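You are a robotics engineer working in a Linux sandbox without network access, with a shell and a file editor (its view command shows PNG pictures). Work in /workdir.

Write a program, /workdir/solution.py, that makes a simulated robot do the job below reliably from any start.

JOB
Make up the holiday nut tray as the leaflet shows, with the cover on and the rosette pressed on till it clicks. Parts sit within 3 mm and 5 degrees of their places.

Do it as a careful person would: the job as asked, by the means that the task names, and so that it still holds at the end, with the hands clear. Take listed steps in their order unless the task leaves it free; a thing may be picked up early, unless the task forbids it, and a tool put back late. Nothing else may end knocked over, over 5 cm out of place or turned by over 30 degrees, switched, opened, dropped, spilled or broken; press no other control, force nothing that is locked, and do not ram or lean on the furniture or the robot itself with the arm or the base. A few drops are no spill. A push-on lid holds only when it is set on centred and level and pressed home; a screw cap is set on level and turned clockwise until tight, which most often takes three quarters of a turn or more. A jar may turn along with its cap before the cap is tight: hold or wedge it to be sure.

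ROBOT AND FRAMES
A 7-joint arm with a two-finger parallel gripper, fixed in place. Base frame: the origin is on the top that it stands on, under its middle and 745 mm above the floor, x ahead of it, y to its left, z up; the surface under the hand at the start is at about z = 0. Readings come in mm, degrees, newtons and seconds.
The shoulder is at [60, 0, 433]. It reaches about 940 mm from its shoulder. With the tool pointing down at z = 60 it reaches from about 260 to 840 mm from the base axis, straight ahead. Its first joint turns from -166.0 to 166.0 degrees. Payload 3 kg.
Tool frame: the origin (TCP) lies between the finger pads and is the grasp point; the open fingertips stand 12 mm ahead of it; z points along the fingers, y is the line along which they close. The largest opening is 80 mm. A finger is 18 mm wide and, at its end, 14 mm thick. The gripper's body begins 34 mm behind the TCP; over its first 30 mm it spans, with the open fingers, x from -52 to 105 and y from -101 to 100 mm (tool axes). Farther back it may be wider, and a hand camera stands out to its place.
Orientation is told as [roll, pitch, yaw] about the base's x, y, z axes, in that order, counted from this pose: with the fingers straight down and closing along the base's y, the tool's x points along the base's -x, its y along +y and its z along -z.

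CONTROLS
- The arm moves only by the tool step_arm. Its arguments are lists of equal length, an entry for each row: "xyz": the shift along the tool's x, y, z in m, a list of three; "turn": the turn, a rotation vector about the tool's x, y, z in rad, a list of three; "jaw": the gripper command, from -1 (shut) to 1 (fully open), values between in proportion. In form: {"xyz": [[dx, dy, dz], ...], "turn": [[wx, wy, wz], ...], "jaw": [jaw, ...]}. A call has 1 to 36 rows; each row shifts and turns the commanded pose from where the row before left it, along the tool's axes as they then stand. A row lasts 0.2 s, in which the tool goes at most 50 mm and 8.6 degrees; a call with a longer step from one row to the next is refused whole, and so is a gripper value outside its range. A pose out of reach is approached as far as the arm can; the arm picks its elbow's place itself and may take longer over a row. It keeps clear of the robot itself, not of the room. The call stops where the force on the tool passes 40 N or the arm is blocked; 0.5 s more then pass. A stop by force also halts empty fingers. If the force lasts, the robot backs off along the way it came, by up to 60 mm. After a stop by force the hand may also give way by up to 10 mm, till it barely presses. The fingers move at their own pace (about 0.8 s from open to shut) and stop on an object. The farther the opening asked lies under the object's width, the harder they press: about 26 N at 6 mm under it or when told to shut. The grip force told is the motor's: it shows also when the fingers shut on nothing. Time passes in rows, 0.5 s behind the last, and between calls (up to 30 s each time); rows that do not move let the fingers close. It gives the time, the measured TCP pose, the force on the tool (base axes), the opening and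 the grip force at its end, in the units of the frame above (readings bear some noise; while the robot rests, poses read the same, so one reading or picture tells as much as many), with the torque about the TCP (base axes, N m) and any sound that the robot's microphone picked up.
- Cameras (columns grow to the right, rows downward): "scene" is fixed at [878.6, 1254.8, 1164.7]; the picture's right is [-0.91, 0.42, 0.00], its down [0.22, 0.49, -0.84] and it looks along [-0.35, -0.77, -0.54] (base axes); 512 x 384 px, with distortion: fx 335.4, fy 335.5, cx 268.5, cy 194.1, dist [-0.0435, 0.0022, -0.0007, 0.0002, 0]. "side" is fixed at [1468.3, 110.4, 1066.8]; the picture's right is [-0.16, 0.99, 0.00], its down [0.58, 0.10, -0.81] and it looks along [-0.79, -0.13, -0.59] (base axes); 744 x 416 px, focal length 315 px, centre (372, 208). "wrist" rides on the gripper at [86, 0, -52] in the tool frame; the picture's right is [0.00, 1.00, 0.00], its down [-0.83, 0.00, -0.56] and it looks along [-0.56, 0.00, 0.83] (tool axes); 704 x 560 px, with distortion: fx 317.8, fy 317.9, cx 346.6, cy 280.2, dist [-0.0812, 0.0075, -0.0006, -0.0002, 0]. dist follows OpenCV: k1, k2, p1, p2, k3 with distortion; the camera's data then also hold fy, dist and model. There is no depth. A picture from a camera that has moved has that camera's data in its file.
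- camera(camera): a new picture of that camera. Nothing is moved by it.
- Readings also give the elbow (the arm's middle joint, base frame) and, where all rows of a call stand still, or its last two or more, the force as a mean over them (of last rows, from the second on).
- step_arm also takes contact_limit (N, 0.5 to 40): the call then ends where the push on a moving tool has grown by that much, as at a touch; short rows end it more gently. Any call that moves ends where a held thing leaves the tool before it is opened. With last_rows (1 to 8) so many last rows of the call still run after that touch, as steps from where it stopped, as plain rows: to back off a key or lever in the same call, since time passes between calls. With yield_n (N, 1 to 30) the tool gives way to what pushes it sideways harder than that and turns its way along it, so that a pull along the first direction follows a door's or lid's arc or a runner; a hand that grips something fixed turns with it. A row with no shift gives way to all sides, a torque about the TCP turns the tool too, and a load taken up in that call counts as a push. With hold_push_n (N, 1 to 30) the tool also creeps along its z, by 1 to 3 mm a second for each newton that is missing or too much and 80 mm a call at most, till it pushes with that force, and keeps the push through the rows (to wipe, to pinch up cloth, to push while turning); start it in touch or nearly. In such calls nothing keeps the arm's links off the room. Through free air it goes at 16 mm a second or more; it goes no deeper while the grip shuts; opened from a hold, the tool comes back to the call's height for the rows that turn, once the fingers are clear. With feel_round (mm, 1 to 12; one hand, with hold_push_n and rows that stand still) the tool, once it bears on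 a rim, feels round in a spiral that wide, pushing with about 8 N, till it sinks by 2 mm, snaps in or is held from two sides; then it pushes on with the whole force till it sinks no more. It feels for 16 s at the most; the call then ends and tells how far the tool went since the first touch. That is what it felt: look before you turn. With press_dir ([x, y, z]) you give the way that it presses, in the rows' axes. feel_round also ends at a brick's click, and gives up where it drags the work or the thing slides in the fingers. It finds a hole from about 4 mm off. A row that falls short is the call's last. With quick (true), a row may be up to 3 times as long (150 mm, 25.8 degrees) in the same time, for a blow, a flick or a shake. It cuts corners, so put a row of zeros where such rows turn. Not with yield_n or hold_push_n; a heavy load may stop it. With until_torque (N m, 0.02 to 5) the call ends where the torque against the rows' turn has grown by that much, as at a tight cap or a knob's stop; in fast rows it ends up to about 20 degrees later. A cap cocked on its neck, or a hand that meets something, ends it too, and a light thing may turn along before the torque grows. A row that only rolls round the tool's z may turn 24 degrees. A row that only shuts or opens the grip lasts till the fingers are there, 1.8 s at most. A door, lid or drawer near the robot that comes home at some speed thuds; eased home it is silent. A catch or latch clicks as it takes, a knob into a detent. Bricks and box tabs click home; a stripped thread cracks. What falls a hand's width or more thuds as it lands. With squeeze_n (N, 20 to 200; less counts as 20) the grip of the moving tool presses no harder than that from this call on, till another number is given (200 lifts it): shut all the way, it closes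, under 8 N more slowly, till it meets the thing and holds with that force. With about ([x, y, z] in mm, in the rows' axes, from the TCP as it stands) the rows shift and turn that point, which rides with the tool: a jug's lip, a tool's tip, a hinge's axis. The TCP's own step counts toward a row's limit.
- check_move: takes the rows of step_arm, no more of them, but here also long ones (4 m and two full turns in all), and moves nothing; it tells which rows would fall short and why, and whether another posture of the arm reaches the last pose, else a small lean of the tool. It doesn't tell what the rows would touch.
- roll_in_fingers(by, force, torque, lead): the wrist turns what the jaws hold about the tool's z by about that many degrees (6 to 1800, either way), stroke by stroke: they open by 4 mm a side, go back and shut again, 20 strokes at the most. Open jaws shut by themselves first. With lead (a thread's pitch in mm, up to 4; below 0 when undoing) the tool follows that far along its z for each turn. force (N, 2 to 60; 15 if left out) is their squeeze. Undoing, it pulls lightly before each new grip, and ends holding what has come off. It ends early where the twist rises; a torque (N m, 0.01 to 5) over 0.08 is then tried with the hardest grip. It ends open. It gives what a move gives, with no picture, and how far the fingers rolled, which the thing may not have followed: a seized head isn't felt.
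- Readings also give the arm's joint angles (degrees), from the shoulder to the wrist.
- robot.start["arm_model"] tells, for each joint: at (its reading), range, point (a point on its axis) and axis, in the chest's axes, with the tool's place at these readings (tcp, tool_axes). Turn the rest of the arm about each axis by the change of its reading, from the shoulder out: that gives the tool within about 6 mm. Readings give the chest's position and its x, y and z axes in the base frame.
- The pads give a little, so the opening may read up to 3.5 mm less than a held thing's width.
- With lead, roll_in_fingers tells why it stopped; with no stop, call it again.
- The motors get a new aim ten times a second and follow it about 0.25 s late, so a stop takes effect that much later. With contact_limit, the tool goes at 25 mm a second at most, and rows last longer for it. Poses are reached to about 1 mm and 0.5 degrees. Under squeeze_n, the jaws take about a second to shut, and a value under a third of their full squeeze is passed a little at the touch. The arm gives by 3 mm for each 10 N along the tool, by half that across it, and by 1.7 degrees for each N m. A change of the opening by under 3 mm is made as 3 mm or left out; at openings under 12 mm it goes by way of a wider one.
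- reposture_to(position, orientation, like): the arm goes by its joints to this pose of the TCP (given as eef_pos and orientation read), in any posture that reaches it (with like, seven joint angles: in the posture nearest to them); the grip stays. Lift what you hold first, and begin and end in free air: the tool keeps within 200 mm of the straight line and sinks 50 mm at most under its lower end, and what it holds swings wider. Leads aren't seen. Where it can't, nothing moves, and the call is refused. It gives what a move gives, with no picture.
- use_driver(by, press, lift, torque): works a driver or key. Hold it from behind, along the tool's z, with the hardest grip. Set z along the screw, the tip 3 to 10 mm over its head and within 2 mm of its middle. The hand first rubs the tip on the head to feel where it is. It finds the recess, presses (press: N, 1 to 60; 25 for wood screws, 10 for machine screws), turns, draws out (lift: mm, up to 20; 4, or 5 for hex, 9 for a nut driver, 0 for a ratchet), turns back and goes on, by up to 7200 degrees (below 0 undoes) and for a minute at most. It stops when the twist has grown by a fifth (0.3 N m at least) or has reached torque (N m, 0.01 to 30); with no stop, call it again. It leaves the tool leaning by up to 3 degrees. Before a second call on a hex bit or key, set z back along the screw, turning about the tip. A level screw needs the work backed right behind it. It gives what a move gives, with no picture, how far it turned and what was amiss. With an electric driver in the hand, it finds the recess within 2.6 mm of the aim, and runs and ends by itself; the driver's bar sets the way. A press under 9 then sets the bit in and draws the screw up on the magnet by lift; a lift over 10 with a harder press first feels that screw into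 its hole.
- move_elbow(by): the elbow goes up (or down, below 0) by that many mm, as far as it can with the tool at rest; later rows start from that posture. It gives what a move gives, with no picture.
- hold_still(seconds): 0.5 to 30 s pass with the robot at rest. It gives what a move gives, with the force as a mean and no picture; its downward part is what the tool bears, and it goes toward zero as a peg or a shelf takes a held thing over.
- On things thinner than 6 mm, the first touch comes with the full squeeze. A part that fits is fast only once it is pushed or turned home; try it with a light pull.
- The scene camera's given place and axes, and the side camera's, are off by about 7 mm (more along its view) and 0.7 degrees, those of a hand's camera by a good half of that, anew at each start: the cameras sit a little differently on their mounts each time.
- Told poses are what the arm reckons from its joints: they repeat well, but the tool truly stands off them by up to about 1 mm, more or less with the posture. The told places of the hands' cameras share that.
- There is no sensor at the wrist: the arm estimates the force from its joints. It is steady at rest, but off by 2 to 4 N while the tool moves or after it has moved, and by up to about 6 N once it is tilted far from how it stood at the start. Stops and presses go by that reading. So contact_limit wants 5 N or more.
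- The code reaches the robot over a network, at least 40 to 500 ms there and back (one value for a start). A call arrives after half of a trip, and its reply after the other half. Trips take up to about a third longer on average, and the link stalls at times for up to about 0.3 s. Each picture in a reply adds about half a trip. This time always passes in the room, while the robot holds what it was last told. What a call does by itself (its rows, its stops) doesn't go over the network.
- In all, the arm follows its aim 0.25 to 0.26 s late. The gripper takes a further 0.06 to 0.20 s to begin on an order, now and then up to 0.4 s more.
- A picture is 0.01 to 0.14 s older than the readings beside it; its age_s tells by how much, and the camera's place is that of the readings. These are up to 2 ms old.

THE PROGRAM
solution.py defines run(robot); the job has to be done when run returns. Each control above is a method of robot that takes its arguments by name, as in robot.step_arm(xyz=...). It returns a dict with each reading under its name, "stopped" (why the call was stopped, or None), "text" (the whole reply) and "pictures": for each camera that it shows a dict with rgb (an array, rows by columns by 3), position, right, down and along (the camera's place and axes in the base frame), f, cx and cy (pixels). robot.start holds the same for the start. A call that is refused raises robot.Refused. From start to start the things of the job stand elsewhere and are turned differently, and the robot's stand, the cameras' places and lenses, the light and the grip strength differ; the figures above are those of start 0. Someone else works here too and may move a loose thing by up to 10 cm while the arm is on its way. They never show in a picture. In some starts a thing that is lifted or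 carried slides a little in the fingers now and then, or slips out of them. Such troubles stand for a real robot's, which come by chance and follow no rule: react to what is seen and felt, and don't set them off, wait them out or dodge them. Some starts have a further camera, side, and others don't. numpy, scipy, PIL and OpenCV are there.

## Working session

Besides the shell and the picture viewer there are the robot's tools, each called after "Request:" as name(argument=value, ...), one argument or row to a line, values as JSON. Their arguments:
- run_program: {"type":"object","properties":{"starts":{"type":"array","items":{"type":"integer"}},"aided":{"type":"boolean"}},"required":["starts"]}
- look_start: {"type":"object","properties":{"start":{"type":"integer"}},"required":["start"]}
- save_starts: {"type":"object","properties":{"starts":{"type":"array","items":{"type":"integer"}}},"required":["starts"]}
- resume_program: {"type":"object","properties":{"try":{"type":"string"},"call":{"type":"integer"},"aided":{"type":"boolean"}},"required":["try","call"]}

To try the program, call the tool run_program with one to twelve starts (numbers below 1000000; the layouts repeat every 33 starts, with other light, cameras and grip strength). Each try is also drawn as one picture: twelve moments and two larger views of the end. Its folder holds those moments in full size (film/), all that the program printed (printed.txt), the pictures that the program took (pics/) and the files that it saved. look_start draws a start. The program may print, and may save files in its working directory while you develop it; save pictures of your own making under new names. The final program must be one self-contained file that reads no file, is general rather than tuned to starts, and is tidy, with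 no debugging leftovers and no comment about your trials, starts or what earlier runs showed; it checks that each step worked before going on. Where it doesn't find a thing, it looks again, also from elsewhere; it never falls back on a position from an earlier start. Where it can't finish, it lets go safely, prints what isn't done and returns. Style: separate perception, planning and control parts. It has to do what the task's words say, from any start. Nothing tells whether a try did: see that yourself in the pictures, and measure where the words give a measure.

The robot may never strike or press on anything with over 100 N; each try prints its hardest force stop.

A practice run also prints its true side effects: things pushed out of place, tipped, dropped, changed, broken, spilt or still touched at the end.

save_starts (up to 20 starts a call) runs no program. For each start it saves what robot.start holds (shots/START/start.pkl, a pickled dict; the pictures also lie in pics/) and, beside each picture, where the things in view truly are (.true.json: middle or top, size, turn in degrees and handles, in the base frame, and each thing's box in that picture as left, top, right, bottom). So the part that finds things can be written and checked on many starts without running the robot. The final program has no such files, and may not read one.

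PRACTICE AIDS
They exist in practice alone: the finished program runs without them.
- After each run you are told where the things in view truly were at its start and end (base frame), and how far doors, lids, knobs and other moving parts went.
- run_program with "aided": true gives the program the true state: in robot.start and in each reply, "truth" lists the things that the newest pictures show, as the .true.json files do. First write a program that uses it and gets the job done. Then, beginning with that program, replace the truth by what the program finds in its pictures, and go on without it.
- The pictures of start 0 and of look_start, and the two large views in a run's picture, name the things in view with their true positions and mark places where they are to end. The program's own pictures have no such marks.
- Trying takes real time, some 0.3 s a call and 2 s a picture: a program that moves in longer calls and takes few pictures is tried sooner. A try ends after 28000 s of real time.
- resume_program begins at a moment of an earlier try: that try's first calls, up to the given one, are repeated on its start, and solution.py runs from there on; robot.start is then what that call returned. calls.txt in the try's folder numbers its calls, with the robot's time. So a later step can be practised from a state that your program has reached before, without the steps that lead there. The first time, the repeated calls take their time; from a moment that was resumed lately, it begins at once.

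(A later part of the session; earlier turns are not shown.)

```bash
cd /workdir && cat src/25_eyes.py src/40_control.py
```

```text
WORK_AREA = ((-250, -750), (1050, 750))
WANTED = collections.Counter((step.kind, step.variety) for step in leaflet_steps())

# By how many mm and degrees, along and about its own axes, a part may be off in the fingers.
HOLD_SPREAD = {"divider": (3, 1, 2, 0.5, 3, 1), "cup": (5, 1, 5, 2, 12, 0.01),
               "cover": (2, 2, 2, 3, 3, 4), "rosette": (4, 1, 3, 2, 8, 0.01)}
# And by how many it may be off its seat after it was put there.
SEAT_SPREAD = {"divider": (0.01, 0.3, 6, 0.01, 3, 0.15), "cup": (5, 5, 0.6, 2, 2, 0.01),
               "cover": (3, 3, 5, 2, 2, 2), "rosette": (0.6, 0.6, 4, 3, 3, 0.01)}
SEAT_TOLERANCE = 2.5
# The heights at which a part that was moved or dropped is looked for.
FLOORS = {"divider": (BOARD_TOP, TRAY_FLOOR), "cup": (BOARD_TOP, 22, TRAY_TOP),
          "cover": (5, 20, TRAY_TOP, 50), "rosette": (BOARD_TOP, 35, 60)}


def hides(block, eye, points):
    """Whether the box round a block stands between the eye and any of the points."""
    rays = points - eye
    bounds = np.array([block.min(axis=0), block.max(axis=0)]) - eye
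    shares = bounds[:, None] / np.where(rays == 0, 1e-9, rays)
    enter, leave = shares.min(axis=0).max(axis=1), shares.max(axis=0).min(axis=1)
    return bool(np.any((enter < leave) & (enter < 0.98) & (leave > 0)))


def area_round(point, reach):
    return point[:2] - reach, point[:2] + reach


class Eyes:
    """Keeps the scene up to date from pictures of the wrist camera."""

    def __init__(self, camera, scene):
        self.camera, self.scene = camera, scene

    def sights(self, views, part):
        """The views, each with the pixels in which no other part hides this one."""
        points, sights = part_points(part), []
        for view in views:
            covers = []
            for other in self.scene.parts:
                if other is not part:
                    back = inverse(other.pose)
                    eye, local = moved(back, view.pose[:3, 3]), moved(back, points)
                    covers += [moved(other.pose, block) for block in part_blocks(other)
                               if hides(block, eye, local)]
            sights.append((view, view.clear(covers)))
        return sights

    def fit(self, part, views, slack=6):
        if part.kind != "tray":
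            return fit_part(part, part.pose, self.sights(views, part), slack)
        cups = [other for other in self.scene.parts if other.kind == "cup" and other.placed]
        if len(cups) < 9:
            return fit_part(part, levelled(part.pose), self.sights(views, part), slack)
        return fit_part(part, levelled(part.pose), [(view, view.clear()) for view in views], slack,
                        shape=full_tray_looks(part, cups))

    def track(self, part, views, slack=6):
        """Refines a part's pose. False if the pictures do not show it there."""
        fit = self.fit(part, views, slack)
        if fit.quality < GOOD_FIT[part.kind] or fit.shown < 0.2:
            return False
        self.scene.move(part, fit.pose)
        return True

    def sits(self, part, seat, views):
        """Whether the pictures show a part in its seat. If they show it near that, it is noted."""
        seat = seat if part.is_round else nearest_alike(seat, part.pose)
        fit = Fit(looks(part.kind, part.variety, True), seat, self.sights(views, part),
                  SEAT_SPREAD[part.kind], (5, 3.5, 2.5, 1.5, 0.5), PIVOT[part.kind])
        if fit.quality < 0.85 * GOOD_FIT[part.kind] or fit.shown < 0.1:
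            return False
        part.pose = fit.pose
        return seat_error(part, seat) < SEAT_TOLERANCE

    def is_free(self, part, pose):
        """Whether a part can be at this pose: not within another one or behind the leaflet."""
        middle = moved(pose, [0, 0, part.height / 2])
        if self.scene.leaflet is not None:
            sheet, width = self.scene.leaflet
            along, behind, _ = moved(inverse(levelled(sheet)), middle)
            if abs(along) < width / 2 and behind > 0:
                return False
        for other in self.scene.parts:
            if other is part or other.kind == "tray":
                continue
            if other.kind == "cover":
                distance = length(moved(other.pose, [0, 0, KNOB_TOP - 8]) - middle)
            else:
                distance = box_distance(part_boxes(other), moved(inverse(other.pose), [middle]))[0]
            if distance < (2 if part.kind == "divider" else 10) + 6 * (part.kind == other.kind):
                return False
        return True

    def take_stock(self, views):
        """Adds the parts that the pictures show and that are still missing. True if none is."""
        sights = [(view, view.clear()) for view in views]
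        coloured = [colour for kind, colour in WANTED if kind == "cup" and colour != "white"]
        for kind, varieties in (("cup", coloured), ("cup", ["white"]), ("divider", DIVIDER_LENGTH),
                                ("cover", [""]), ("rosette", [""])):
            missing = [v for v in varieties if len(self.scene.all(kind, v)) < WANTED[kind, v]]
            for variety, fit in candidates(kind, missing, sights, WORK_AREA) if missing else []:
                part = Part(kind, variety, fit.pose)
                if (fit.quality >= GOOD_FIT[kind] and self.is_free(part, fit.pose)
                        and len(self.scene.all(kind, variety)) < WANTED[kind, variety]):
                    self.scene.parts.append(part)
        return all(len(self.scene.all(*sort)) == count for sort, count in WANTED.items())

    def recognise(self, part, views, area):
        """Looks in an area for a part that is no longer where it was."""
        sights = [(view, view.clear()) for view in views]
        if part.kind == "tray":
            pose = find_tray(sights, area)
            if pose is not None:
                self.scene.move(part, nearest_alike(pose, part.pose))
            return pose is not None and self.track(part, views)
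        fits = [fit for floor in FLOORS[part.kind]
                for _, fit in candidates(part.kind, [part.variety], sights, area, floor)
                if fit.quality >= GOOD_FIT[part.kind] and self.is_free(part, fit.pose)]
        if fits:
            pose = max(fits, key=lambda fit: fit.quality).pose
            part.pose = pose if part.is_round else nearest_alike(pose, part.pose)
        return bool(fits)

    def check_neighbours(self, part, view):
        """Updates the loose parts next to this one that have left their places."""
        for other in self.scene.parts:
            if other is not part and not other.placed and other.is_round \
                    and length(other.middle - part.middle) < 160:
                fit = self.fit(other, [view])
                if fit.shown > 0.5 and fit.quality < 0.7 * GOOD_FIT[other.kind]:
                    self.recognise(other, [view], area_round(other.middle, 140))

    def in_hand(self, part, view):
        """The fit of the held part, which may have slid or swung between the fingers."""
        sights, best = [(view, view.clear())], None
        pivot = moved(inverse(part.pose), view.tool[:3, 3])[2]
        for swung in (0, 12, -12, 25, -25):
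            start = view.tool @ turn(y=swung) @ inverse(view.tool) @ part.pose
            fit = Fit(looks(part.kind, part.variety), start, sights, HOLD_SPREAD[part.kind],
                      (5, 3.5, 2.5, 1.5, 0.5, 0.5), pivot)
            if best is None or fit.quality > best.quality + 0.05:
                best = fit
            if best.quality >= GOOD_FIT[part.kind]:
                break
        return best


def nearest_alike(pose, other):
    """The pose or its half turn, whichever is turned more like the other."""
    return pose if pose[:3, 0] @ other[:3, 0] > 0 else pose @ turn(z=180)


def seat_error(part, seat):
    """How far the ends of a part's axis, or its corners, are from where they belong."""
    if part.is_round:
        points = [(0, 0, part.height / 4), (0, 0, part.height)]
    else:
        points = box_corners(part_boxes(part))
    return length(moved(part.pose, points) - moved(seat, points)).max()
# =============================================================================
# Control
# =============================================================================

MAX_ROWS = 36


class Arm:
    """Moves the tool through poses and keeps track of the commanded pose."""

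    def __init__(self, robot):
        self.robot, self.state = robot, robot.start
        self.aim = self.pose
        self.opening = FULL_OPENING
        self.sounds = ""

    @property
    def pose(self):
        roll, pitch, yaw = self.state["orientation"]
        return tool_pose(self.state["eef_pos"], yaw, pitch, roll)

    @property
    def gap(self):
        return self.state["finger_gap"]

    def rows(self, poses):
        steps = [inverse(a) @ b for a, b in zip([self.aim] + poses, poses)]
        return dict(xyz=[(step[:3, 3] / 1000).tolist() for step in steps],
                    turn=[np.radians(turn_vector(step)).tolist() for step in steps],
                    jaw=[2 * self.opening / FULL_OPENING - 1] * len(steps))

    def reaches(self, poses):
        """Whether the arm can follow these poses from where it stands."""
        try:
            reply = self.robot.check_move(**self.rows(poses))
        except self.robot.Refused:
            return False
        return "fall short" not in reply["text"]

    def follow(self, poses, **options):
        """Runs one row for each pose. True if the tool got to the last one unstopped."""
        self.sounds = ""
        for first in range(0, len(poses), MAX_ROWS):
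            chunk = poses[first:first + MAX_ROWS]
            self.state = self.robot.step_arm(**self.rows(chunk), **options)
            self.sounds += str(self.state.get("heard") or "")
            miss = inverse(chunk[-1]) @ self.pose
            if self.state["stopped"] or length(miss[:3, 3]) > 5 or length(turn_vector(miss)) > 3:
                self.aim = self.pose
                return False
            self.aim = blend(chunk[-1], self.pose, 0.15)
        return True

    def straight(self, goal, step=40.0, **options):
        return self.follow(paced([self.aim, goal], step), **options)

    def set_opening(self, opening):
        self.opening = float(np.clip(opening, 0, FULL_OPENING))
        self.follow([self.aim])

    def trim(self, goal):
        """Brings the measured pose as close to the goal as the joints resolve."""
        for _ in range(2):
            miss = inverse(self.pose) @ goal
            if length((goal - self.pose)[:2, 3]) < 0.7 and length(turn_vector(miss)) < 0.45:
                break
            if not self.straight(self.aim @ blend(np.eye(4), miss, 0.7)):
                return
        self.aim = goal

    def picture(self):
        return self.robot.camera(camera="wrist")["pictures"]["wrist"]
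```

```bash
cd /workdir && cat src/30_planning.py
```

```text
# =============================================================================
# Planning
# =============================================================================

WRIST_RANGE = (-112.0, 202.0)       # tool yaw against the arm's direction that joint 7 allows
WRIST_REACH = 717.0                 # from the shoulder to the wrist's centre
UPPER_ARM, FOREARM, WRIST_OFFSET, FLANGE_TO_TCP = 326.6, 392.8, 88.0, 207.0
EASY_BEND = -12.0                   # of the tool against the line from elbow to wrist
RETREAT = 50.0                      # how far the hand draws back from a part that it let go
TOWING_OPENING = 16.0
CARRY_BOTTOM = 62.0                 # a carried part's foot passes over everything in the tray


def base_points():
    """Points on the robot's plate and column."""
    (x0, x1), (y0, y1), (z0, z1) = BASE_PLATE
    half, middle = np.array([x1 - x0, y1 - y0]) / 2, [(x0 + x1) / 2, 0, 0]
    points = [rectangle(half, z, 8) + middle for z in (z0, (z0 + z1) / 2, z1)]
    points += [rectangle(half - inset, z1, 12) + middle for inset in (15, 30, 45)]
    points += [ring(75, z, 36) + [SHOULDER[0], 0, 0] for z in range(10, 420, 25)]
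    return np.vstack(points)


def leaflet_points(pose, width):
    return moved(pose, np.vstack([segment((-width / 2, y, 0), (width / 2, y, 0), 14)
                                  for y in np.arange(0, LEAFLET_SIZE[1] + 1, 15)]))


class Obstacles:
    """What the hand, and a part in it, have to keep clear of."""

    def __init__(self, scene, without=()):
        groups = [(base_points(), 3.0)]
        if scene.leaflet is not None:
            groups.append((leaflet_points(*scene.leaflet), 10.0))
        groups += [(part_points(part), 0.0) for part in scene.parts if part not in without]
        self.points = np.vstack([points for points, _ in groups])
        self.margins = np.concatenate([np.full(len(points), m) for points, m in groups])

    def clearance(self, pose, boxes):
        """The room left round these boxes of a body at this pose, up to 20 mm."""
        local = moved(inverse(pose), self.points)
        low, high = boxes[:, :, 0].min(axis=0) - 30, boxes[:, :, 1].max(axis=0) + 30
        near = np.all((local > low) & (local < high), axis=1)
        return (box_distance(boxes, local[near]) - self.margins[near]).min(initial=20.0)

    def hand_clearance(self, pose, opening):
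        boxes = hand_boxes(opening)
        depths = np.abs(pose[2, :3]) @ np.diff(boxes[2:], axis=2)[..., 0].T / 2
        over_table = (moved(pose, boxes[2:].mean(axis=2))[:, 2] - depths).min() - BOARD_TOP
        return min(self.clearance(pose, boxes), over_table)

    def way_clearance(self, poses, opening, part=None, hold=None):
        room = min(self.hand_clearance(pose, opening) for pose in poses)
        if part is not None:
            boxes = part_boxes(part)
            room = min([room] + [self.clearance(pose @ hold, boxes) for pose in poses])
        return room


def polar(pose):
    """A tool pose as radius, azimuth, height, yaw against the arm, pitch and roll."""
    offset = pose[:3, 3] - SHOULDER
    yaw, pitch, roll = tool_angles(pose)
    azimuth = heading(offset)
    return np.array([length(offset[:2]), azimuth, pose[2, 3],
                     wrapped(yaw - azimuth, np.mean(WRIST_RANGE) - 180), pitch, roll])


def from_polar(radius, azimuth, z, swivel, pitch=0.0, roll=0.0):
    x, y, _ = moved(turn(z=azimuth), [radius, 0, 0]) + SHOULDER
    return tool_pose((x, y, z), azimuth + swivel, pitch, roll)


def strain(pose):
    """How awkward a tool pose is for the arm: 0 at ease, infinite when out of reach.

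    It takes the arm as upright. Close to the base the arm gets farther by leaning its elbow.
    """
    axis = pose[:3, 2]
    flange = pose[:3, 3] - FLANGE_TO_TCP * axis - SHOULDER
    outward = unit(flange * [1, 1, 0])
    across = unit(outward - (outward @ axis) * axis)
    wrist = flange - WRIST_OFFSET * across
    stretch = max(100.0, length(wrist))
    swivel = wrapped(heading(-across @ pose[:3, :3]), np.mean(WRIST_RANGE) - 180)
    to_end = min(swivel - WRIST_RANGE[0], WRIST_RANGE[1] - swivel)
    if stretch > WRIST_REACH or to_end < 0:
        return np.inf
    at_wrist = np.arccos((FOREARM ** 2 + stretch ** 2 - UPPER_ARM ** 2) / (2 * FOREARM * stretch))
    bend = np.degrees(np.arctan2(-axis[2], axis @ outward) - at_wrist
                      - np.arctan2(-wrist[2], wrist @ outward))
    return (max(0, stretch - 690) + max(0, 235 - stretch) / 3 + max(0, 25 - to_end)
            + max(0, EASY_BEND - bend))


def arc(start, goal, rise=0.0, widen=0.0, lag=0.0):
    """A way round the robot's base, arched up and outward, with its turn early or late."""
    a, b = polar(start), polar(goal)
    span = np.abs(b - a)
    count = int(max(length(goal[:3, 3] - start[:3, 3]) / 22, span[3:].max() / 9,
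                    (abs(rise) + abs(widen)) / 12)) + 2
    poses = []
    for share in np.linspace(0, 1, count + 1):
        point = a + share * (b - a)
        arch = np.sin(np.pi * share)
        point[0] += widen * arch
        point[2] += rise * min(1.0, 2.5 * arch)
        point[3] -= lag * arch / np.pi * (b[3] - a[3])
        poses.append(from_polar(*point))
    return poses


def ways(start, goal, obstacles, opening, part=None, hold=None):
    """Ways from start to goal that touch nothing, the most direct first."""
    needed = min(6.0, obstacles.way_clearance([start, goal], opening, part, hold) - 0.5)
    shapes = itertools.product((0, 25, 60, 120, 220), (0, 40, -40, 90), (0, 1, -1))
    for rise, widen, lag in sorted(shapes, key=lambda s: s[0] + 0.6 * abs(s[1]) + 15 * abs(s[2])):
        poses = arc(start, goal, rise, widen, lag)
        if all(obstacles.way_clearance([pose], opening, part, hold) >= needed for pose in poses):
            yield poses


def paced(poses, step, angle_step=7.5):
    """Rows along the poses, with steps of at most this size and gentle ends."""
    costs = [max(length(b[:3, 3] - a[:3, 3]) / step,
                 length(turn_vector(inverse(a) @ b)) / angle_step, 1e-6)
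             for a, b in zip(poses, poses[1:])]
    along = np.r_[0, np.cumsum(costs)]
    for count in itertools.count(1):
        rows = np.arange(count)
        speeds = np.minimum(1, 0.4 * (1 + np.minimum(rows, rows[::-1])))
        if speeds.sum() >= along[-1]:
            break
    marks = np.interp(np.cumsum(speeds) / speeds.sum() * along[-1], along, np.arange(len(poses)))
    indices = np.minimum(marks.astype(int), len(poses) - 2)
    return [blend(poses[i], poses[i + 1], mark - i) for i, mark in zip(indices, marks)]


def thinned(poses, count):
    return [poses[round(i)] for i in np.linspace(0, len(poses) - 1, min(count, len(poses) - 1) + 1)[1:]]


def survey_poses(further):
    """Poses high over the table that see all of it; a further survey takes other ones."""
    offset = 15 * further
    outer = [from_polar(520, azimuth - offset, 400, 0, 8) for azimuth in range(65, -86, -30)]
    inner = [from_polar(400, azimuth + offset, 400, 180, 10) for azimuth in range(-95, 41, 45)]
    return outer + inner


def view_poses(target, swivel, mount, distance, best_pitch):
    """Tool poses from which the camera sees the target, the best first."""
    yaw = heading(target - SHOULDER) + swivel
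    for farther, change in itertools.product((0, 60, 130), (0, -10, 12, -20, 24)):
        pose = tool_pose((0, 0, 0), yaw, best_pitch + change)
        spot = moved(pose @ mount @ turn(x=6), [0, 0, distance + farther])
        pose = shift(*(target - spot)) @ pose
        if strain(pose) < 8:
            yield pose


# For each kind of part: the openings to approach it with, the opening that lets it go,
# the least opening that still holds it, and from how far back it is looked at.
Handling = collections.namedtuple("Handling", "openings release least standoff")
HANDLING = {"divider": Handling((24, 16), 20, 1.0, 110), "cup": Handling((72, 60), 56, 36, 85),
            "cover": Handling((46, 32), 40, 12, 90), "rosette": Handling((66, 54), 58, 30, 85)}

Plan = collections.namedtuple("Plan", "cost part tool grip opening release")


def alike(part, pose):
    """The poses in which the part looks the same as in this one."""
    return [pose @ turn(z=yaw) for yaw in range(0, 360, 10 if part.is_round else 180)]


def grips(part, seat):
    """Tool poses in the part's frame that hold it well, each with a cost."""
    def over(tips, x=0.0, yaw=0.0, pitch=0.0):
        angle = np.radians(abs(pitch))
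        return tool_pose((x, 0, tips + FINGERTIP * np.cos(angle) + 9 * np.sin(angle)), yaw, pitch)

    if part.kind == "divider":
        x = min(0.0, seat[0, 3] + 2 - DIVIDER_LENGTH[part.variety] / 2)     # one end stays in sight
        return [(2 * abs(pitch), over(10, x, 0, pitch)) for pitch in (0, 8, -8, 16)]
    if part.kind == "cover":
        return [(abs(pitch) + 8 * (yaw % 90 > 0), over(COVER_HEIGHT + 2.5, 0, yaw, pitch))
                for yaw in range(0, 180, 15) for pitch in (0, 10, -10, 20)]
    if part.kind == "cup":
        return [(abs(pitch) / 2, over(25, pitch=pitch)) for pitch in (0, 10, -10, 20, -20, 28, 35, 41)]
    return [(abs(pitch), over(2, pitch=pitch)) for pitch in (0, 10, -10, 20, -20, 30, -30)]


def approach_cost(tool, opening, standoff, obstacles):
    """The cost of coming to a tool pose along the fingers and of leaving it upward."""
    poses = [tool, tool @ shift(z=-standoff), shift(z=55) @ tool]
    cost = max(strain(pose) for pose in poses)
    if cost < np.inf:
        poses += [tool @ shift(z=-18), tool @ shift(z=-45), shift(z=25) @ tool]
        room = obstacles.way_clearance(poses, opening)
        cost += np.inf if room < 1 else 4 * max(0, 8 - room)
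    return cost


def swing(start, goal):
    """The cost of the wrist's turn between two tool poses."""
    return 0.04 * abs(polar(goal)[3] - polar(start)[3])


def placings(part, grip, seat, obstacles):
    """The poses in which the part can be let go in its seat with this grip, with their costs."""
    costed = [(approach_cost(pose @ grip, HANDLING[part.kind].release, RETREAT, obstacles), pose)
              for pose in alike(part, seat)]
    return [(cost, pose) for cost, pose in costed if cost < np.inf]


def pick_plans(scene, part, seat, hand, camera_seat):
    """Ways to take the part such that it can be put in its seat, the best first."""
    obstacles, handling = Obstacles(scene, [part]), HANDLING[part.kind]
    support, plans = part_points(part)[:, 2].min(), []
    for grip_cost, grip in grips(part, camera_seat):
        picks = []
        for pose, opening in itertools.product(alike(part, part.pose), handling.openings):
            tool = pose @ grip
            if moved(tool, box_corners(hand_boxes(opening)[:2]))[:, 2].min() > support + 1:
                cost = approach_cost(tool, opening, handling.standoff, obstacles)
                picks += [(cost + handling.openings[0] - opening, tool, opening)] * int(cost < np.inf)
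        releases = placings(part, grip, seat, obstacles) if picks else []
        releases = sorted(releases, key=lambda pair: pair[0])[:12]
        for cost, tool, opening in sorted(picks, key=lambda pick: pick[0])[:24 * bool(releases)]:
            onward, release = min(((c + swing(tool, pose @ grip), pose @ grip) for c, pose in releases),
                                  key=lambda pair: pair[0])
            plans.append(Plan(grip_cost + cost + swing(hand, tool) + onward, part, tool, grip,
                              opening, release))
    return sorted(plans, key=lambda plan: plan.cost)


def is_alike(tool, other):
    change = inverse(tool) @ other
    return length(change[:3, 3]) < 10 and length(turn_vector(change)) < 7.5


def rehearsal(hand, plan):
    """Poses along all of a plan, for the arm to check."""
    before = plan.tool @ shift(z=-HANDLING[plan.part.kind].standoff)
    lifted, over = shift(z=55) @ plan.tool, shift(z=55) @ plan.release
    return [*thinned(arc(hand, before), 12), plan.tool, lifted, *thinned(arc(lifted, over), 14),
            plan.release]


def raised(part, tool, hold, bottom):
    """The tool pose, raised till the lowest point of the held part is at this height."""
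    lowest = moved(tool @ hold, box_corners(part_boxes(part)))[:, 2].min()
    return shift(z=max(0.0, bottom - lowest)) @ tool


def lifting_way(part, tool, hold, opening, obstacles):
    """The way up with a part just gripped; from under an overhang it is drawn out first."""
    low, top = shift(z=7) @ tool, raised(part, tool, hold, CARRY_BOTTOM)
    needed = min(5.0, obstacles.way_clearance([low], opening, part, hold)) - 1
    sides = [side * unit(part.pose[:3, axis] * [1, 1, 0]) for axis in (0, 1) for side in (1, -1)]
    for distance, side in [(0, UP), *itertools.product(range(10, 131, 10), sides)]:
        aside = shift(*(distance * side))
        poses = [blend(low, aside @ low, share) for share in (0.3, 0.6, 1)]
        poses += [aside @ blend(low, top, share) for share in np.linspace(0.2, 1, 5)]
        if obstacles.way_clearance(poses, opening, part, hold) >= needed:
            return [low, aside @ low, aside @ top] if distance else [top]
    return [top]


HOVER = {"divider": 48, "cup": 48, "cover": 48, "rosette": 22}    # heights over the seat


def entry_way(part):
    """Poses of a part, in the frame of its seat, that lead from just above it down into it.

    A divider has little play along its length. One end goes into its slot first and is
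    slid against the slot's back; that puts the other end over its own slot.
    """
    if part.kind == "divider":
        leaning = turn(y=3.5)
        return [shift(-1.8, 0, 36) @ leaning, shift(-1.8, 0, 19) @ leaning,
                shift(1.6, 0, 19) @ leaning, shift(1.0, 0, 13), shift(z=7), shift(z=-4)]
    above = {"cup": 28, "cover": 27, "rosette": 11}[part.kind]
    return [shift(z=above), shift(z=5), shift(z=-12 if part.kind == "rosette" else -4)]


def cover_room(scene, tray_pose):
    """The room that the robot's base and the leaflet leave the cover over a tray at this pose."""
    obstacles, boxes = Obstacles(scene, scene.parts), part_boxes(Part("cover", "", tray_pose))
    return min(obstacles.clearance(tray_pose @ shift(z=z), boxes) for z in (TRAY_FLOOR, CARRY_BOTTOM))


def crowding(scene, tray_pose):
    """How badly a tray at this pose stands: in the cover's way, or close to the robot."""
    nearness = max(0, 290 - length((tray_pose[:3, 3] - SHOULDER)[:2]))
    return 10 * max(0, 12 - cover_room(scene, tray_pose)) + nearness


def towing_plans(scene, farthest):
    """Ways to draw the tray, by the inside of a wall, to where it has more room.

    Each is the tool pose at which the fingers touch the wall, and the shift from there.
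    """
    tray, now = scene.tray, crowding(scene, scene.tray.pose)
    loose = np.vstack([part_points(part) for part in scene.parts if part is not tray and not part.placed])
    slab = np.array([((-TRAY_SLAB[0], TRAY_SLAB[0]), (-TRAY_SLAB[1], TRAY_SLAB[1]), (0, TRAY_TOP))])

    def room(pose):
        return min(40.0, box_distance(slab, moved(inverse(pose), loose)).min())

    options = []
    for quarter, slant, distance in itertools.product(range(4), range(-16, 17, 4), range(10, farthest + 1, 10)):
        frame, wall = tray.pose @ turn(z=90 * quarter), TRAY_INSIDE[quarter % 2]
        pull = distance * (frame @ turn(z=slant))[:3, 0]
        after = shift(*pull) @ tray.pose
        gain = now - crowding(scene, after) - 0.3 * distance - 0.2 * abs(slant)
        if gain > 10 and room(after) > room(tray.pose) - 1:
            spot = (wall - 9, wall * np.tan(np.radians(slant)), TRAY_TOP - 2)
            options += [(gain, frame @ tool_pose(spot, yaw), pull) for yaw in (0, 180)]
    before, beyond = Obstacles(scene), Obstacles(scene, [tray, *(p for p in scene.parts if p.placed)])
    for _, touch, pull in sorted(options, key=lambda option: -option[0]):
        if approach_cost(shift(*(-8 * unit(pull))) @ touch, TOWING_OPENING, 80, before) \
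                + approach_cost(shift(*pull) @ touch, TOWING_OPENING, RETREAT, beyond) < 60:
            yield touch, pull
```

```bash
cd /workdir && cat src/50_job.py; cat dev/hooks.py dev/rl.py
```

```text
# =============================================================================
# The job
# =============================================================================

ATTEMPTS = 8
SAFE_TIPS = 60.0                    # fingertips above this height pass over the small parts


class Setback(Exception):
    """Something did not work, and is to be tried again."""


class Job:
    """Carries out the leaflet's steps and checks each of them."""

    def __init__(self, robot):
        self.arm, self.scene = Arm(robot), Scene()
        self.camera = Camera(robot.start["pictures"]["wrist"], self.arm.pose)
        self.eyes = Eyes(self.camera, self.scene)
        self.steps = leaflet_steps()
        self.fitted = {}                # the number of a step: the part that is in its seat
        self.held = self.hold = None    # the part in the hand, and its pose in the tool frame
        self.came_by = []               # the poses by which it was lifted
        self.failed_grips = []

    # ---- moving ------------------------------------------------------------

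    def move(self, poses, **options):
        """Follows the poses. False if the arm stopped short; a setback if the part was lost."""
        arrived = self.arm.follow(poses, **options)
        part = self.held
        if part is not None:
            part.pose = self.arm.pose @ self.hold
            if self.arm.gap < HANDLING[part.kind].least or "left" in str(self.arm.state["stopped"]):
                self.held = None
                part.pose = levelled(part.pose, BOARD_TOP)
                raise Setback(f"the {part} slipped out of the fingers")
        return arrived

    def straight(self, goal, step=30.0, **options):
        return self.move(paced([self.arm.aim, goal], step), **options)

    def travel(self, goal):
        """Goes to a pose by a way that touches nothing. False if there is none."""
        obstacles = Obstacles(self.scene, [self.held])
        found = ways(self.arm.aim, goal, obstacles, self.arm.opening, self.held, self.hold)
        for poses in itertools.islice(found, 3):
            if self.arm.reaches(thinned(poses, 30)):
                if self.move(paced(poses, 45 if self.held is None else 28) + [goal]):
                    return True
                if self.arm.state["stopped"]:
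                    raise Setback(f"the arm was stopped: {self.arm.state['stopped']}")
                return length(self.arm.pose[:3, 3] - goal[:3, 3]) < 10
        return False

    def rise(self):
        """Takes the hand, and what it holds, straight up out from among the parts."""
        if self.held is not None:
            goal = raised(self.held, self.arm.aim, self.hold, CARRY_BOTTOM + 25)
        else:
            goal = shift(z=max(0.0, 130 - self.arm.aim[2, 3])) @ self.arm.aim
        self.straight(goal, 15)

    # ---- looking -----------------------------------------------------------

    def look(self):
        return View(self.camera, self.arm.picture(), self.arm.gap)

    def look_at(self, target, swivel, distance=290.0, pitch=12.0):
        """A list with a view of the target from this side, or none if that is out of reach."""
        obstacles = Obstacles(self.scene, [self.held])
        for pose in view_poses(target, swivel, self.camera.mount, distance, pitch):
            if obstacles.way_clearance([pose], self.arm.opening, self.held, self.hold) > 15 \
                    and self.travel(pose):
                return [self.look()]
        return []

    def survey(self, further=0):
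        poses = survey_poses(further)
        self.straight(shift(z=max(0.0, poses[0][2, 3] - self.arm.aim[2, 3])) @ self.arm.aim, 45)
        return [self.look() for pose in poses if self.travel(pose)]

    def get_bearings(self):
        """Finds the tray, the leaflet, the camera's true seat and then all the parts."""
        views = []
        for further in range(3):
            views += self.survey(further)
            sights = [(view, view.clear()) for view in views]
            self.scene.leaflet = find_leaflet(sights)
            if self.scene.tray is None:
                views += self.study_tray(sights)
            if self.scene.tray is not None and self.eyes.take_stock(views):
                return
        if self.scene.tray is None:
            raise Setback("the tray was not found")

    def study_tray(self, sights):
        """Finds the tray and calibrates the camera on it. Gives the views taken for that."""
        pose = find_tray(sights, WORK_AREA)
        if pose is None:
            return []
        tray = Part("tray", "", facing_leaflet(pose, self.scene.leaflet))
        self.scene.parts.append(tray)
        close = [view for swivel in (185, 100, 15, -70) for view in self.look_at(tray.middle, swivel)]
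        wide = [view for view, _ in showing(sights, tray.middle, 60)]
        if calibrate(self.camera, close, wide, tray):
            self.scene.tray = tray
            self.scene.leaflet = find_leaflet([(view, view.clear()) for view, _ in sights])
        else:
            self.scene.parts.remove(tray)
        return close

    def locate(self, part, view):
        """Makes sure where a part is: from this view, else from round about, else from all over."""
        area = area_round(part.middle, 200)
        if self.eyes.track(part, [view]) or self.eyes.recognise(part, [view], area):
            return True
        print(f"The {part} is not where it was; looking for it.")
        views = []
        for swivel in (180, 60, -60):
            views += self.look_at(part.middle, swivel, 330)
            if len(views) > 1 and self.eyes.recognise(part, views, area):
                return False
        if self.held is None and self.eyes.recognise(part, self.survey(1), WORK_AREA):
            return False
        raise Setback(f"the {part} was not found")

    # ---- taking a part -----------------------------------------------------

    def seat(self, step):
        """Where the step's part belongs. The rosette goes on the cover's peg as that stands."""
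        if step.kind == "rosette":
            return self.scene.all("cover", "")[0].pose @ shift(z=KNOB_TOP)
        return self.scene.tray.pose @ step.seat

    def plan(self, step, parts):
        """The best way to take one of these parts that the arm can follow."""
        plans = [plan for part in parts
                 for plan in pick_plans(self.scene, part, self.seat(step), self.arm.aim, self.camera.mount)
                 if not any(is_alike(plan.tool, other) for other in self.failed_grips)]
        refused = []
        for plan in sorted(plans, key=lambda plan: plan.cost):
            if len(refused) < 25 and not any(is_alike(plan.tool, other) for other in refused):
                if self.arm.reaches(rehearsal(self.arm.aim, plan)):
                    return plan
                refused.append(plan.tool)
        self.failed_grips = []
        raise Setback(f"no way was found to take the {name(step)}")

    def approach(self, step):
        """Brings the hand in front of a part for this step and gives the plan to take it."""
        parts = [part for part in self.scene.all(step.kind, step.variety) if not part.placed]
        if not parts:
            self.eyes.take_stock(self.survey(1))
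            raise Setback(f"no {name(step)} was at hand")
        plan, standoff = self.plan(step, parts), shift(z=-HANDLING[step.kind].standoff)
        for _ in range(4):
            self.arm.opening = plan.opening
            if not self.travel(plan.tool @ standoff):
                self.failed_grips.append(plan.tool)
                break
            view = self.look()
            in_view = self.locate(plan.part, view)
            if in_view:
                self.eyes.check_neighbours(plan.part, view)
            plan = self.plan(step, [plan.part])
            change = inverse(self.arm.aim) @ plan.tool @ standoff
            if in_view and length(change[:3, 3]) < 30 and length(turn_vector(change)) < 25:
                return plan
        raise Setback(f"the hand did not get to the {plan.part}")

    def pick(self, step):
        plan = self.approach(step)
        part, handling = plan.part, HANDLING[step.kind]
        self.arm.opening = plan.opening
        near = plan.tool @ shift(z=-np.clip(SAFE_TIPS + FINGERTIP - plan.tool[2, 3], 26, 55))
        self.move(paced([self.arm.aim, plan.tool @ shift(z=-0.8 * handling.standoff), near], 25))
        self.straight(plan.tool, 5, contact_limit=7)
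        if length(self.arm.pose[:3, 3] - plan.tool[:3, 3]) > 3.5:
            self.failed_grips.append(plan.tool)
            self.straight(near, 15)
            raise Setback(f"the fingers met something on the way to the {part}")
        self.arm.set_opening(0)
        if not handling.least < self.arm.gap < handling.release - 6:
            self.arm.set_opening(plan.opening)
            raise Setback(f"the fingers did not close on the {part}")
        self.held = part
        self.hold = inverse(plan.grip)
        way = lifting_way(part, self.arm.aim, self.hold, self.arm.gap, Obstacles(self.scene, [part]))
        self.came_by = [pose @ self.hold for pose in [self.arm.aim, *way]]
        for pose in way:
            if not self.straight(pose, 12):
                raise Setback(f"the {part} did not come up freely")

    # ---- putting it in its seat --------------------------------------------

    def hover(self, step):
        """Brings the held part over its seat and gives the pose that it is to have there."""
        part = self.held
        base = self.scene.all("cover", "")[0] if step.kind == "rosette" else self.scene.tray
        measured = False
        for _ in range(5):
            options = placings(part, inverse(self.hold), self.seat(step), Obstacles(self.scene, [part]))
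            options.sort(key=lambda o: o[0] + 3 * swing(self.arm.aim, o[1] @ inverse(self.hold)))
            for _, target in options[:8]:
                over = target @ shift(z=HOVER[step.kind]) @ inverse(self.hold)
                change = inverse(self.arm.aim) @ over
                if measured and length(change[:3, 3]) < 12 and length(turn_vector(change)) < 12:
                    return target
                if self.travel(over):
                    break
            else:
                break
            view = self.look()
            self.measure_hold(view)
            if part.kind == "cover" and not self.eyes.track(base, [view]):
                self.put_back()
                self.locate(base, self.look())
                raise Setback("the tray had moved")
            measured = self.locate(base, view)
        raise Setback(f"the {part} could not be brought over its place")

    def measure_hold(self, view):
        part = self.held
        fit = self.eyes.in_hand(part, view)
        if fit.quality < 0.7 * GOOD_FIT[part.kind]:
            print(f"The {part} does not show clearly in the fingers.")
        else:
            part.pose, self.hold = fit.pose, inverse(self.arm.pose) @ fit.pose

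    def place(self, step):
        """Puts the held part into its seat and lets go. True if it clicked home."""
        part, handling = self.held, HANDLING[step.kind]
        target = self.hover(step)
        first, *middle, last = [target @ pose @ inverse(self.hold) for pose in entry_way(part)]
        self.straight(first, 12, contact_limit=8)
        self.arm.trim(first)
        if step.kind == "rosette":
            self.move(paced([first, *middle], 3) + paced([*middle, last], 2), contact_limit=30)
        elif step.kind == "divider":
            if not self.straight(middle[0], 4, contact_limit=10):
                middle[1] = shift(z=(self.arm.aim - middle[0])[2, 3]) @ middle[1]
            self.straight(middle[1], 2)
            if self.move(paced([self.arm.aim, *middle[2:]], 4), contact_limit=12):
                self.straight(last, 2.5, contact_limit=9)
        elif self.straight(middle[0], 5, contact_limit=7):
            self.straight(last, 2.5, contact_limit=7)
        clicked = "snap" in self.arm.sounds
        if (inverse(target) @ part.pose)[2, 3] > (9 if step.kind == "divider" else 4) and not clicked:
            raise Setback(f"the {part} caught on the way into its place")
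        self.release(handling.release)
        part.pose = target
        self.straight(self.arm.aim @ shift(z=-RETREAT), 12)
        return clicked

    def release(self, opening):
        self.held = None
        self.arm.set_opening(opening)

    def put_back(self):
        """Sets the held part down where it was taken from."""
        part, hold = self.held, self.hold
        way = [pose @ inverse(hold) for pose in reversed(self.came_by)]
        if self.travel(way[0]):
            self.move(paced([self.arm.aim, *way[1:], shift(z=-3) @ way[-1]], 4), contact_limit=7)
        else:
            self.straight(shift(z=-part_points(part)[:, 2].min()) @ self.arm.aim, 4, contact_limit=7)
        self.release(HANDLING[part.kind].release)
        self.rise()

    def is_seated(self, part, step):
        """Looks whether a part that was just let go is in its seat; at a divider from the side."""
        swivel = polar(self.arm.aim)[3]
        if part.kind == "divider":
            swivels = sorted((swivel + 75, swivel - 75), key=lambda other: abs(other - 60))
        else:
            swivels = swivel, swivel + (50 if swivel < 60 else -50)
        for other in swivels:
            views = self.look_at(part.middle, other, 160 if part.is_round else 230,
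                                 -4 if part.kind == "divider" else 8)
            if views and self.locate(self.scene.tray, views[0]) \
                    and self.eyes.sits(part, self.seat(step), views):
                return True
        return False

    # ---- the whole job -----------------------------------------------------

    def make_room(self, farthest):
        """Draws the tray away from the robot's base, where it stands too close to that."""
        tray = self.scene.tray
        for touch, pull in itertools.islice(towing_plans(self.scene, farthest), 6):
            start, end = shift(*(-8 * unit(pull))) @ touch, shift(*pull) @ touch
            self.arm.opening = TOWING_OPENING
            if self.travel(start @ shift(z=-80)) and self.arm.reaches([start, end]):
                before = tray.middle
                if not self.locate(tray, self.look()) or length(tray.middle - before) > 4:
                    raise Setback("the tray has moved")
                if self.straight(start, 8, contact_limit=7):
                    self.straight(end, 5)
                    self.scene.move(tray, shift(*(self.arm.pose - touch)[:2, 3]) @ tray.pose)
                    self.straight(shift(*(-5 * unit(pull))) @ self.arm.aim, 5)
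                self.rise()
                self.locate(tray, self.look())
                return

    def carry_out(self, number):
        step = self.steps[number]
        self.failed_grips = []
        for _ in range(ATTEMPTS):
            try:
                if self.held is None:
                    if step.kind != "rosette" and cover_room(self.scene, self.scene.tray.pose) < 0:
                        self.make_room(110)
                    self.pick(step)
                part = self.held
                clicked = self.place(step)
                if self.is_seated(part, step) and (clicked or step.kind != "rosette"):
                    part.placed, self.fitted[number] = True, part
                    return
                print(f"The {part} does not sit right.")
            except Setback as setback:
                print(f"Step {number + 1}: {setback}.")
                self.rise()
        raise Setback(f"the {name(step)} could not be put in its place")

    def do_all(self):
        self.get_bearings()
        self.make_room(40)
        for number in range(len(self.steps)):
            self.carry_out(number)

    def withdraw(self):
        """Puts back what is still held and takes the hand clear."""
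        if self.held is not None:
            self.put_back()
        self.straight(shift(z=max(0.0, 220 - self.arm.aim[2, 3])) @ self.arm.aim)


def run(robot):
    job = Job(robot)
    try:
        job.do_all()
    except (Setback, robot.Refused) as setback:
        print(f"Stopping: {setback}.")
    job.withdraw()
    left = [name(step) for number, step in enumerate(job.steps) if number not in job.fitted]
    print("Not done: " + ", ".join(left) + "." if left else "The tray is made up.")
# ---- dev hooks ----
import pickle as _pk, time as _time
_LOG=dict(views=[],events=[],calls=[]); _COL={'hazelnut':'red','chickpea':'blue','pistachio':'green','raisin':'white','turkish':'purple'}
_S=dict(job=None,truth=None,n=0)
def _t(): return _S['job'].arm.state['time']
def _ev(*a): _LOG['events'].append('%6.1f #%d '%(_t(),_S['n'])+' '.join(str(x) for x in a))
def _r(v,n=1): return np.round(np.asarray(v,float),n).tolist()
def _err(part,pose=None):
    pose=part.pose if pose is None else pose; mid=moved(pose,[0,0,part.height/2]); best=None
    for t in _S['truth'] or []:
        n=t['name'].split()
        if n[-1]==part.kind and (part.kind not in('cup','divider') or _COL.get(n[0],n[0])==part.variety):
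            d=mid-np.array(t['centre'])
            if best is None or length(d)<length(best[0]): best=d,t
    if best is None: return ''
    return 'err%s tilt %.1f/%s'%(_r(best[0]),tilt(pose),best[1]['tilt'])+('' if part.is_round else ' dyaw %.1f'%((heading(pose[:3,0])-best[1]['yaw']+90)%180-90))
class _Robot:
    def __init__(s,r): s.r=r; s.start=r.start; s.Refused=r.Refused
    def __getattr__(s,name):
        def call(**kw):
            _S['n']+=1; rep=getattr(s.r,name)(**kw)
            if name=='camera': _S['truth']=rep.get('truth'); _S['pic']=_S['n']
            elif name=='check_move':
                if 'fall short' in rep['text']: _ev('check',rep['text'][:110].replace('\n',' '))
            else:
                _LOG['calls'].append((_S['n'],name,{k:(len(v) if k in('xyz','turn','jaw') else v) for k,v in kw.items()},{k:v for k,v in rep.items() if k not in('truth','pictures','text')}))
                if rep.get('stopped') or rep.get('heard'): _ev('stop',str(rep.get('stopped')).replace('the force on the tool changed by as much as was asked','contact').split(';')[0][:90],'heard',rep.get('heard'),rep['eef_pos'],'F',rep['contact_force'],'gap',rep['finger_gap'])
            return rep
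        return call
def _wrap(cls,name,after):
    f=getattr(cls,name)
    def g(self,*a,**k):
        r=f(self,*a,**k); after(self,r,*a,**k); return r
    setattr(cls,name,g)
def _pic(self,r):
    j=_S['job']
    _LOG['views'].append(dict(n=_S['n'],pic={k:v for k,v in r.items() if k!='rgb'},gap=self.gap,pose=self.pose,truth=_S['truth'],
        parts=[(p.kind,p.variety,p.pose.copy(),p.placed,p is j.held) for p in j.scene.parts],leaflet=j.scene.leaflet))
_wrap(Arm,'picture',_pic)
_wrap(Eyes,'fit',lambda s,f,p,*a,**k:_ev('  fit',p,'q%.2f'%f.quality,_r(f.scores,2),'shown%.2f'%f.shown,'moved',_r(motion_of(inverse(p.pose)@f.pose)),_err(p,f.pose)) if f.quality<0.45 or p is not None and not (p.is_round and _S.get('nb')) else None)
_cn=Eyes.check_neighbours
def _cn2(s,*a): _S['nb']=1; _cn(s,*a); _S['nb']=0
Eyes.check_neighbours=_cn2
_wrap(Eyes,'in_hand',lambda s,f,p,v:_ev('  hand',p,'q%.2f'%f.quality,_r(f.scores,2),'slid',_r(motion_of(inverse(p.pose)@f.pose)),'doubt',_r(f.doubt),_err(p,f.pose),'gap',v.opening))
_wrap(Eyes,'recognise',lambda s,r,p,v,a:_ev('  recognise',p,r,len(v),_r(p.middle),_err(p)))
_wrap(Eyes,'take_stock',lambda s,r,v:_ev('stock',r,len(v),len(s.scene.parts),'mount',_r(s.camera.mount[:3,3]),'leaflet',s.scene.leaflet and _r(list(s.scene.leaflet[0][:3,3])+[s.scene.leaflet[1]],0)))
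_wrap(Job,'plan',lambda s,p,*a:_ev('plan',p.part,'cost%.0f'%p.cost,_r(polar(p.tool),0),'->',_r(polar(p.release),0),p.opening))
_fi=Fit.__init__
def _fi2(s,*a,**k): _fi(s,*a,**k); _S['fit']=s
Fit.__init__=_fi2
_wrap(Eyes,'sits',lambda s,r,p,seat,v:_ev('SITS',p,r,'q%.2f'%_S['fit'].quality,_r(_S['fit'].scores,2),'shown%.2f'%_S['fit'].shown,_r(motion_of(inverse(seat if p.is_round else nearest_alike(seat,p.pose))@_S['fit'].pose)),_err(p,_S['fit'].pose)))
_print=print
def print(*a): _ev('PRINT',*a); _print('%.0fs'%_t(),*a)
_init=Job.__init__
def _init2(s,r): _init(s,r); _S['job']=s
Job.__init__=_init2
def _final():
    return ''
_run=run
def run(robot):
    t0=_time.process_time()
    try: _run(_Robot(robot))
    except Exception:
        import traceback; _print(traceback.format_exc()[-900:])
    j=_S['job']; _LOG['cast']=j.camera.cast; _LOG['seat']=j.camera.seat; _LOG['correction']=j.camera.correction
    _pk.dump(_LOG,open('log.pkl','wb')); open('events.txt','w').write('\n'.join(_LOG['events'])+'\n')
    _print(_final())
    _print('calls',_S['n'],'pics',len(_LOG['views']),'cpu %.0f'%(_time.process_time()-t0))
from env import *
class Run:
    def __init__(s,name):
        s.dir=sorted(glob.glob(f'/workdir/runs/*{name}'))[-1]; s.log=pickle.load(open(s.dir+'/log.pkl','rb')); s.cam=None
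        s.v={v['n']:v for v in s.log['views']}
    def file(s,n): return sorted(glob.glob(s.dir+'/pics/*_wrist.png'),key=lambda f:int(f.split('/')[-1].split('_')[0]))[1:][list(s.v).index(n)]
    def at(s,n):
        r=s.v[n]; pic=dict(r['pic'],rgb=cv2.imread(s.file(n))[...,::-1].copy())
        if s.cam is None:
            s.cam=Camera(pic,r['pose']); s.cam.seat,s.cam.cast,s.cam.correction,s.cam.calibrated=s.log['seat'],s.log['cast'],s.log['correction'],True
        sc=Scene(); sc.leaflet=r['leaflet']; sc.held=None
        for k,v,pose,placed,held in r['parts']:
            p=Part(k,v,pose.copy()); p.placed=placed; sc.parts.append(p)
            if k=='tray': sc.tray=p
            if held: sc.held=p
        return View(s.cam,pic,r['gap']),sc,Eyes(s.cam,sc)
    def truth(s,n): return truth_parts(s.v[n]['truth'] or [])
    def calls(s,a,b):
        for n,name,kw,r in s.log['calls']:
            if a<=n<=b: print(n,r['time'],kw.get('xyz'),{k:v for k,v in kw.items() if k not in('xyz','turn','jaw')},r['eef_pos'],r['orientation'],'F',r['contact_force'],'T',r['ft_torque'],'gap',r['finger_gap'],(r['stopped'] or '')[:60],r.get('heard') or '')
def nearest(sc,kind,point): return min((p for p in sc.parts if p.kind==kind),key=lambda p:length(p.middle-point))
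```

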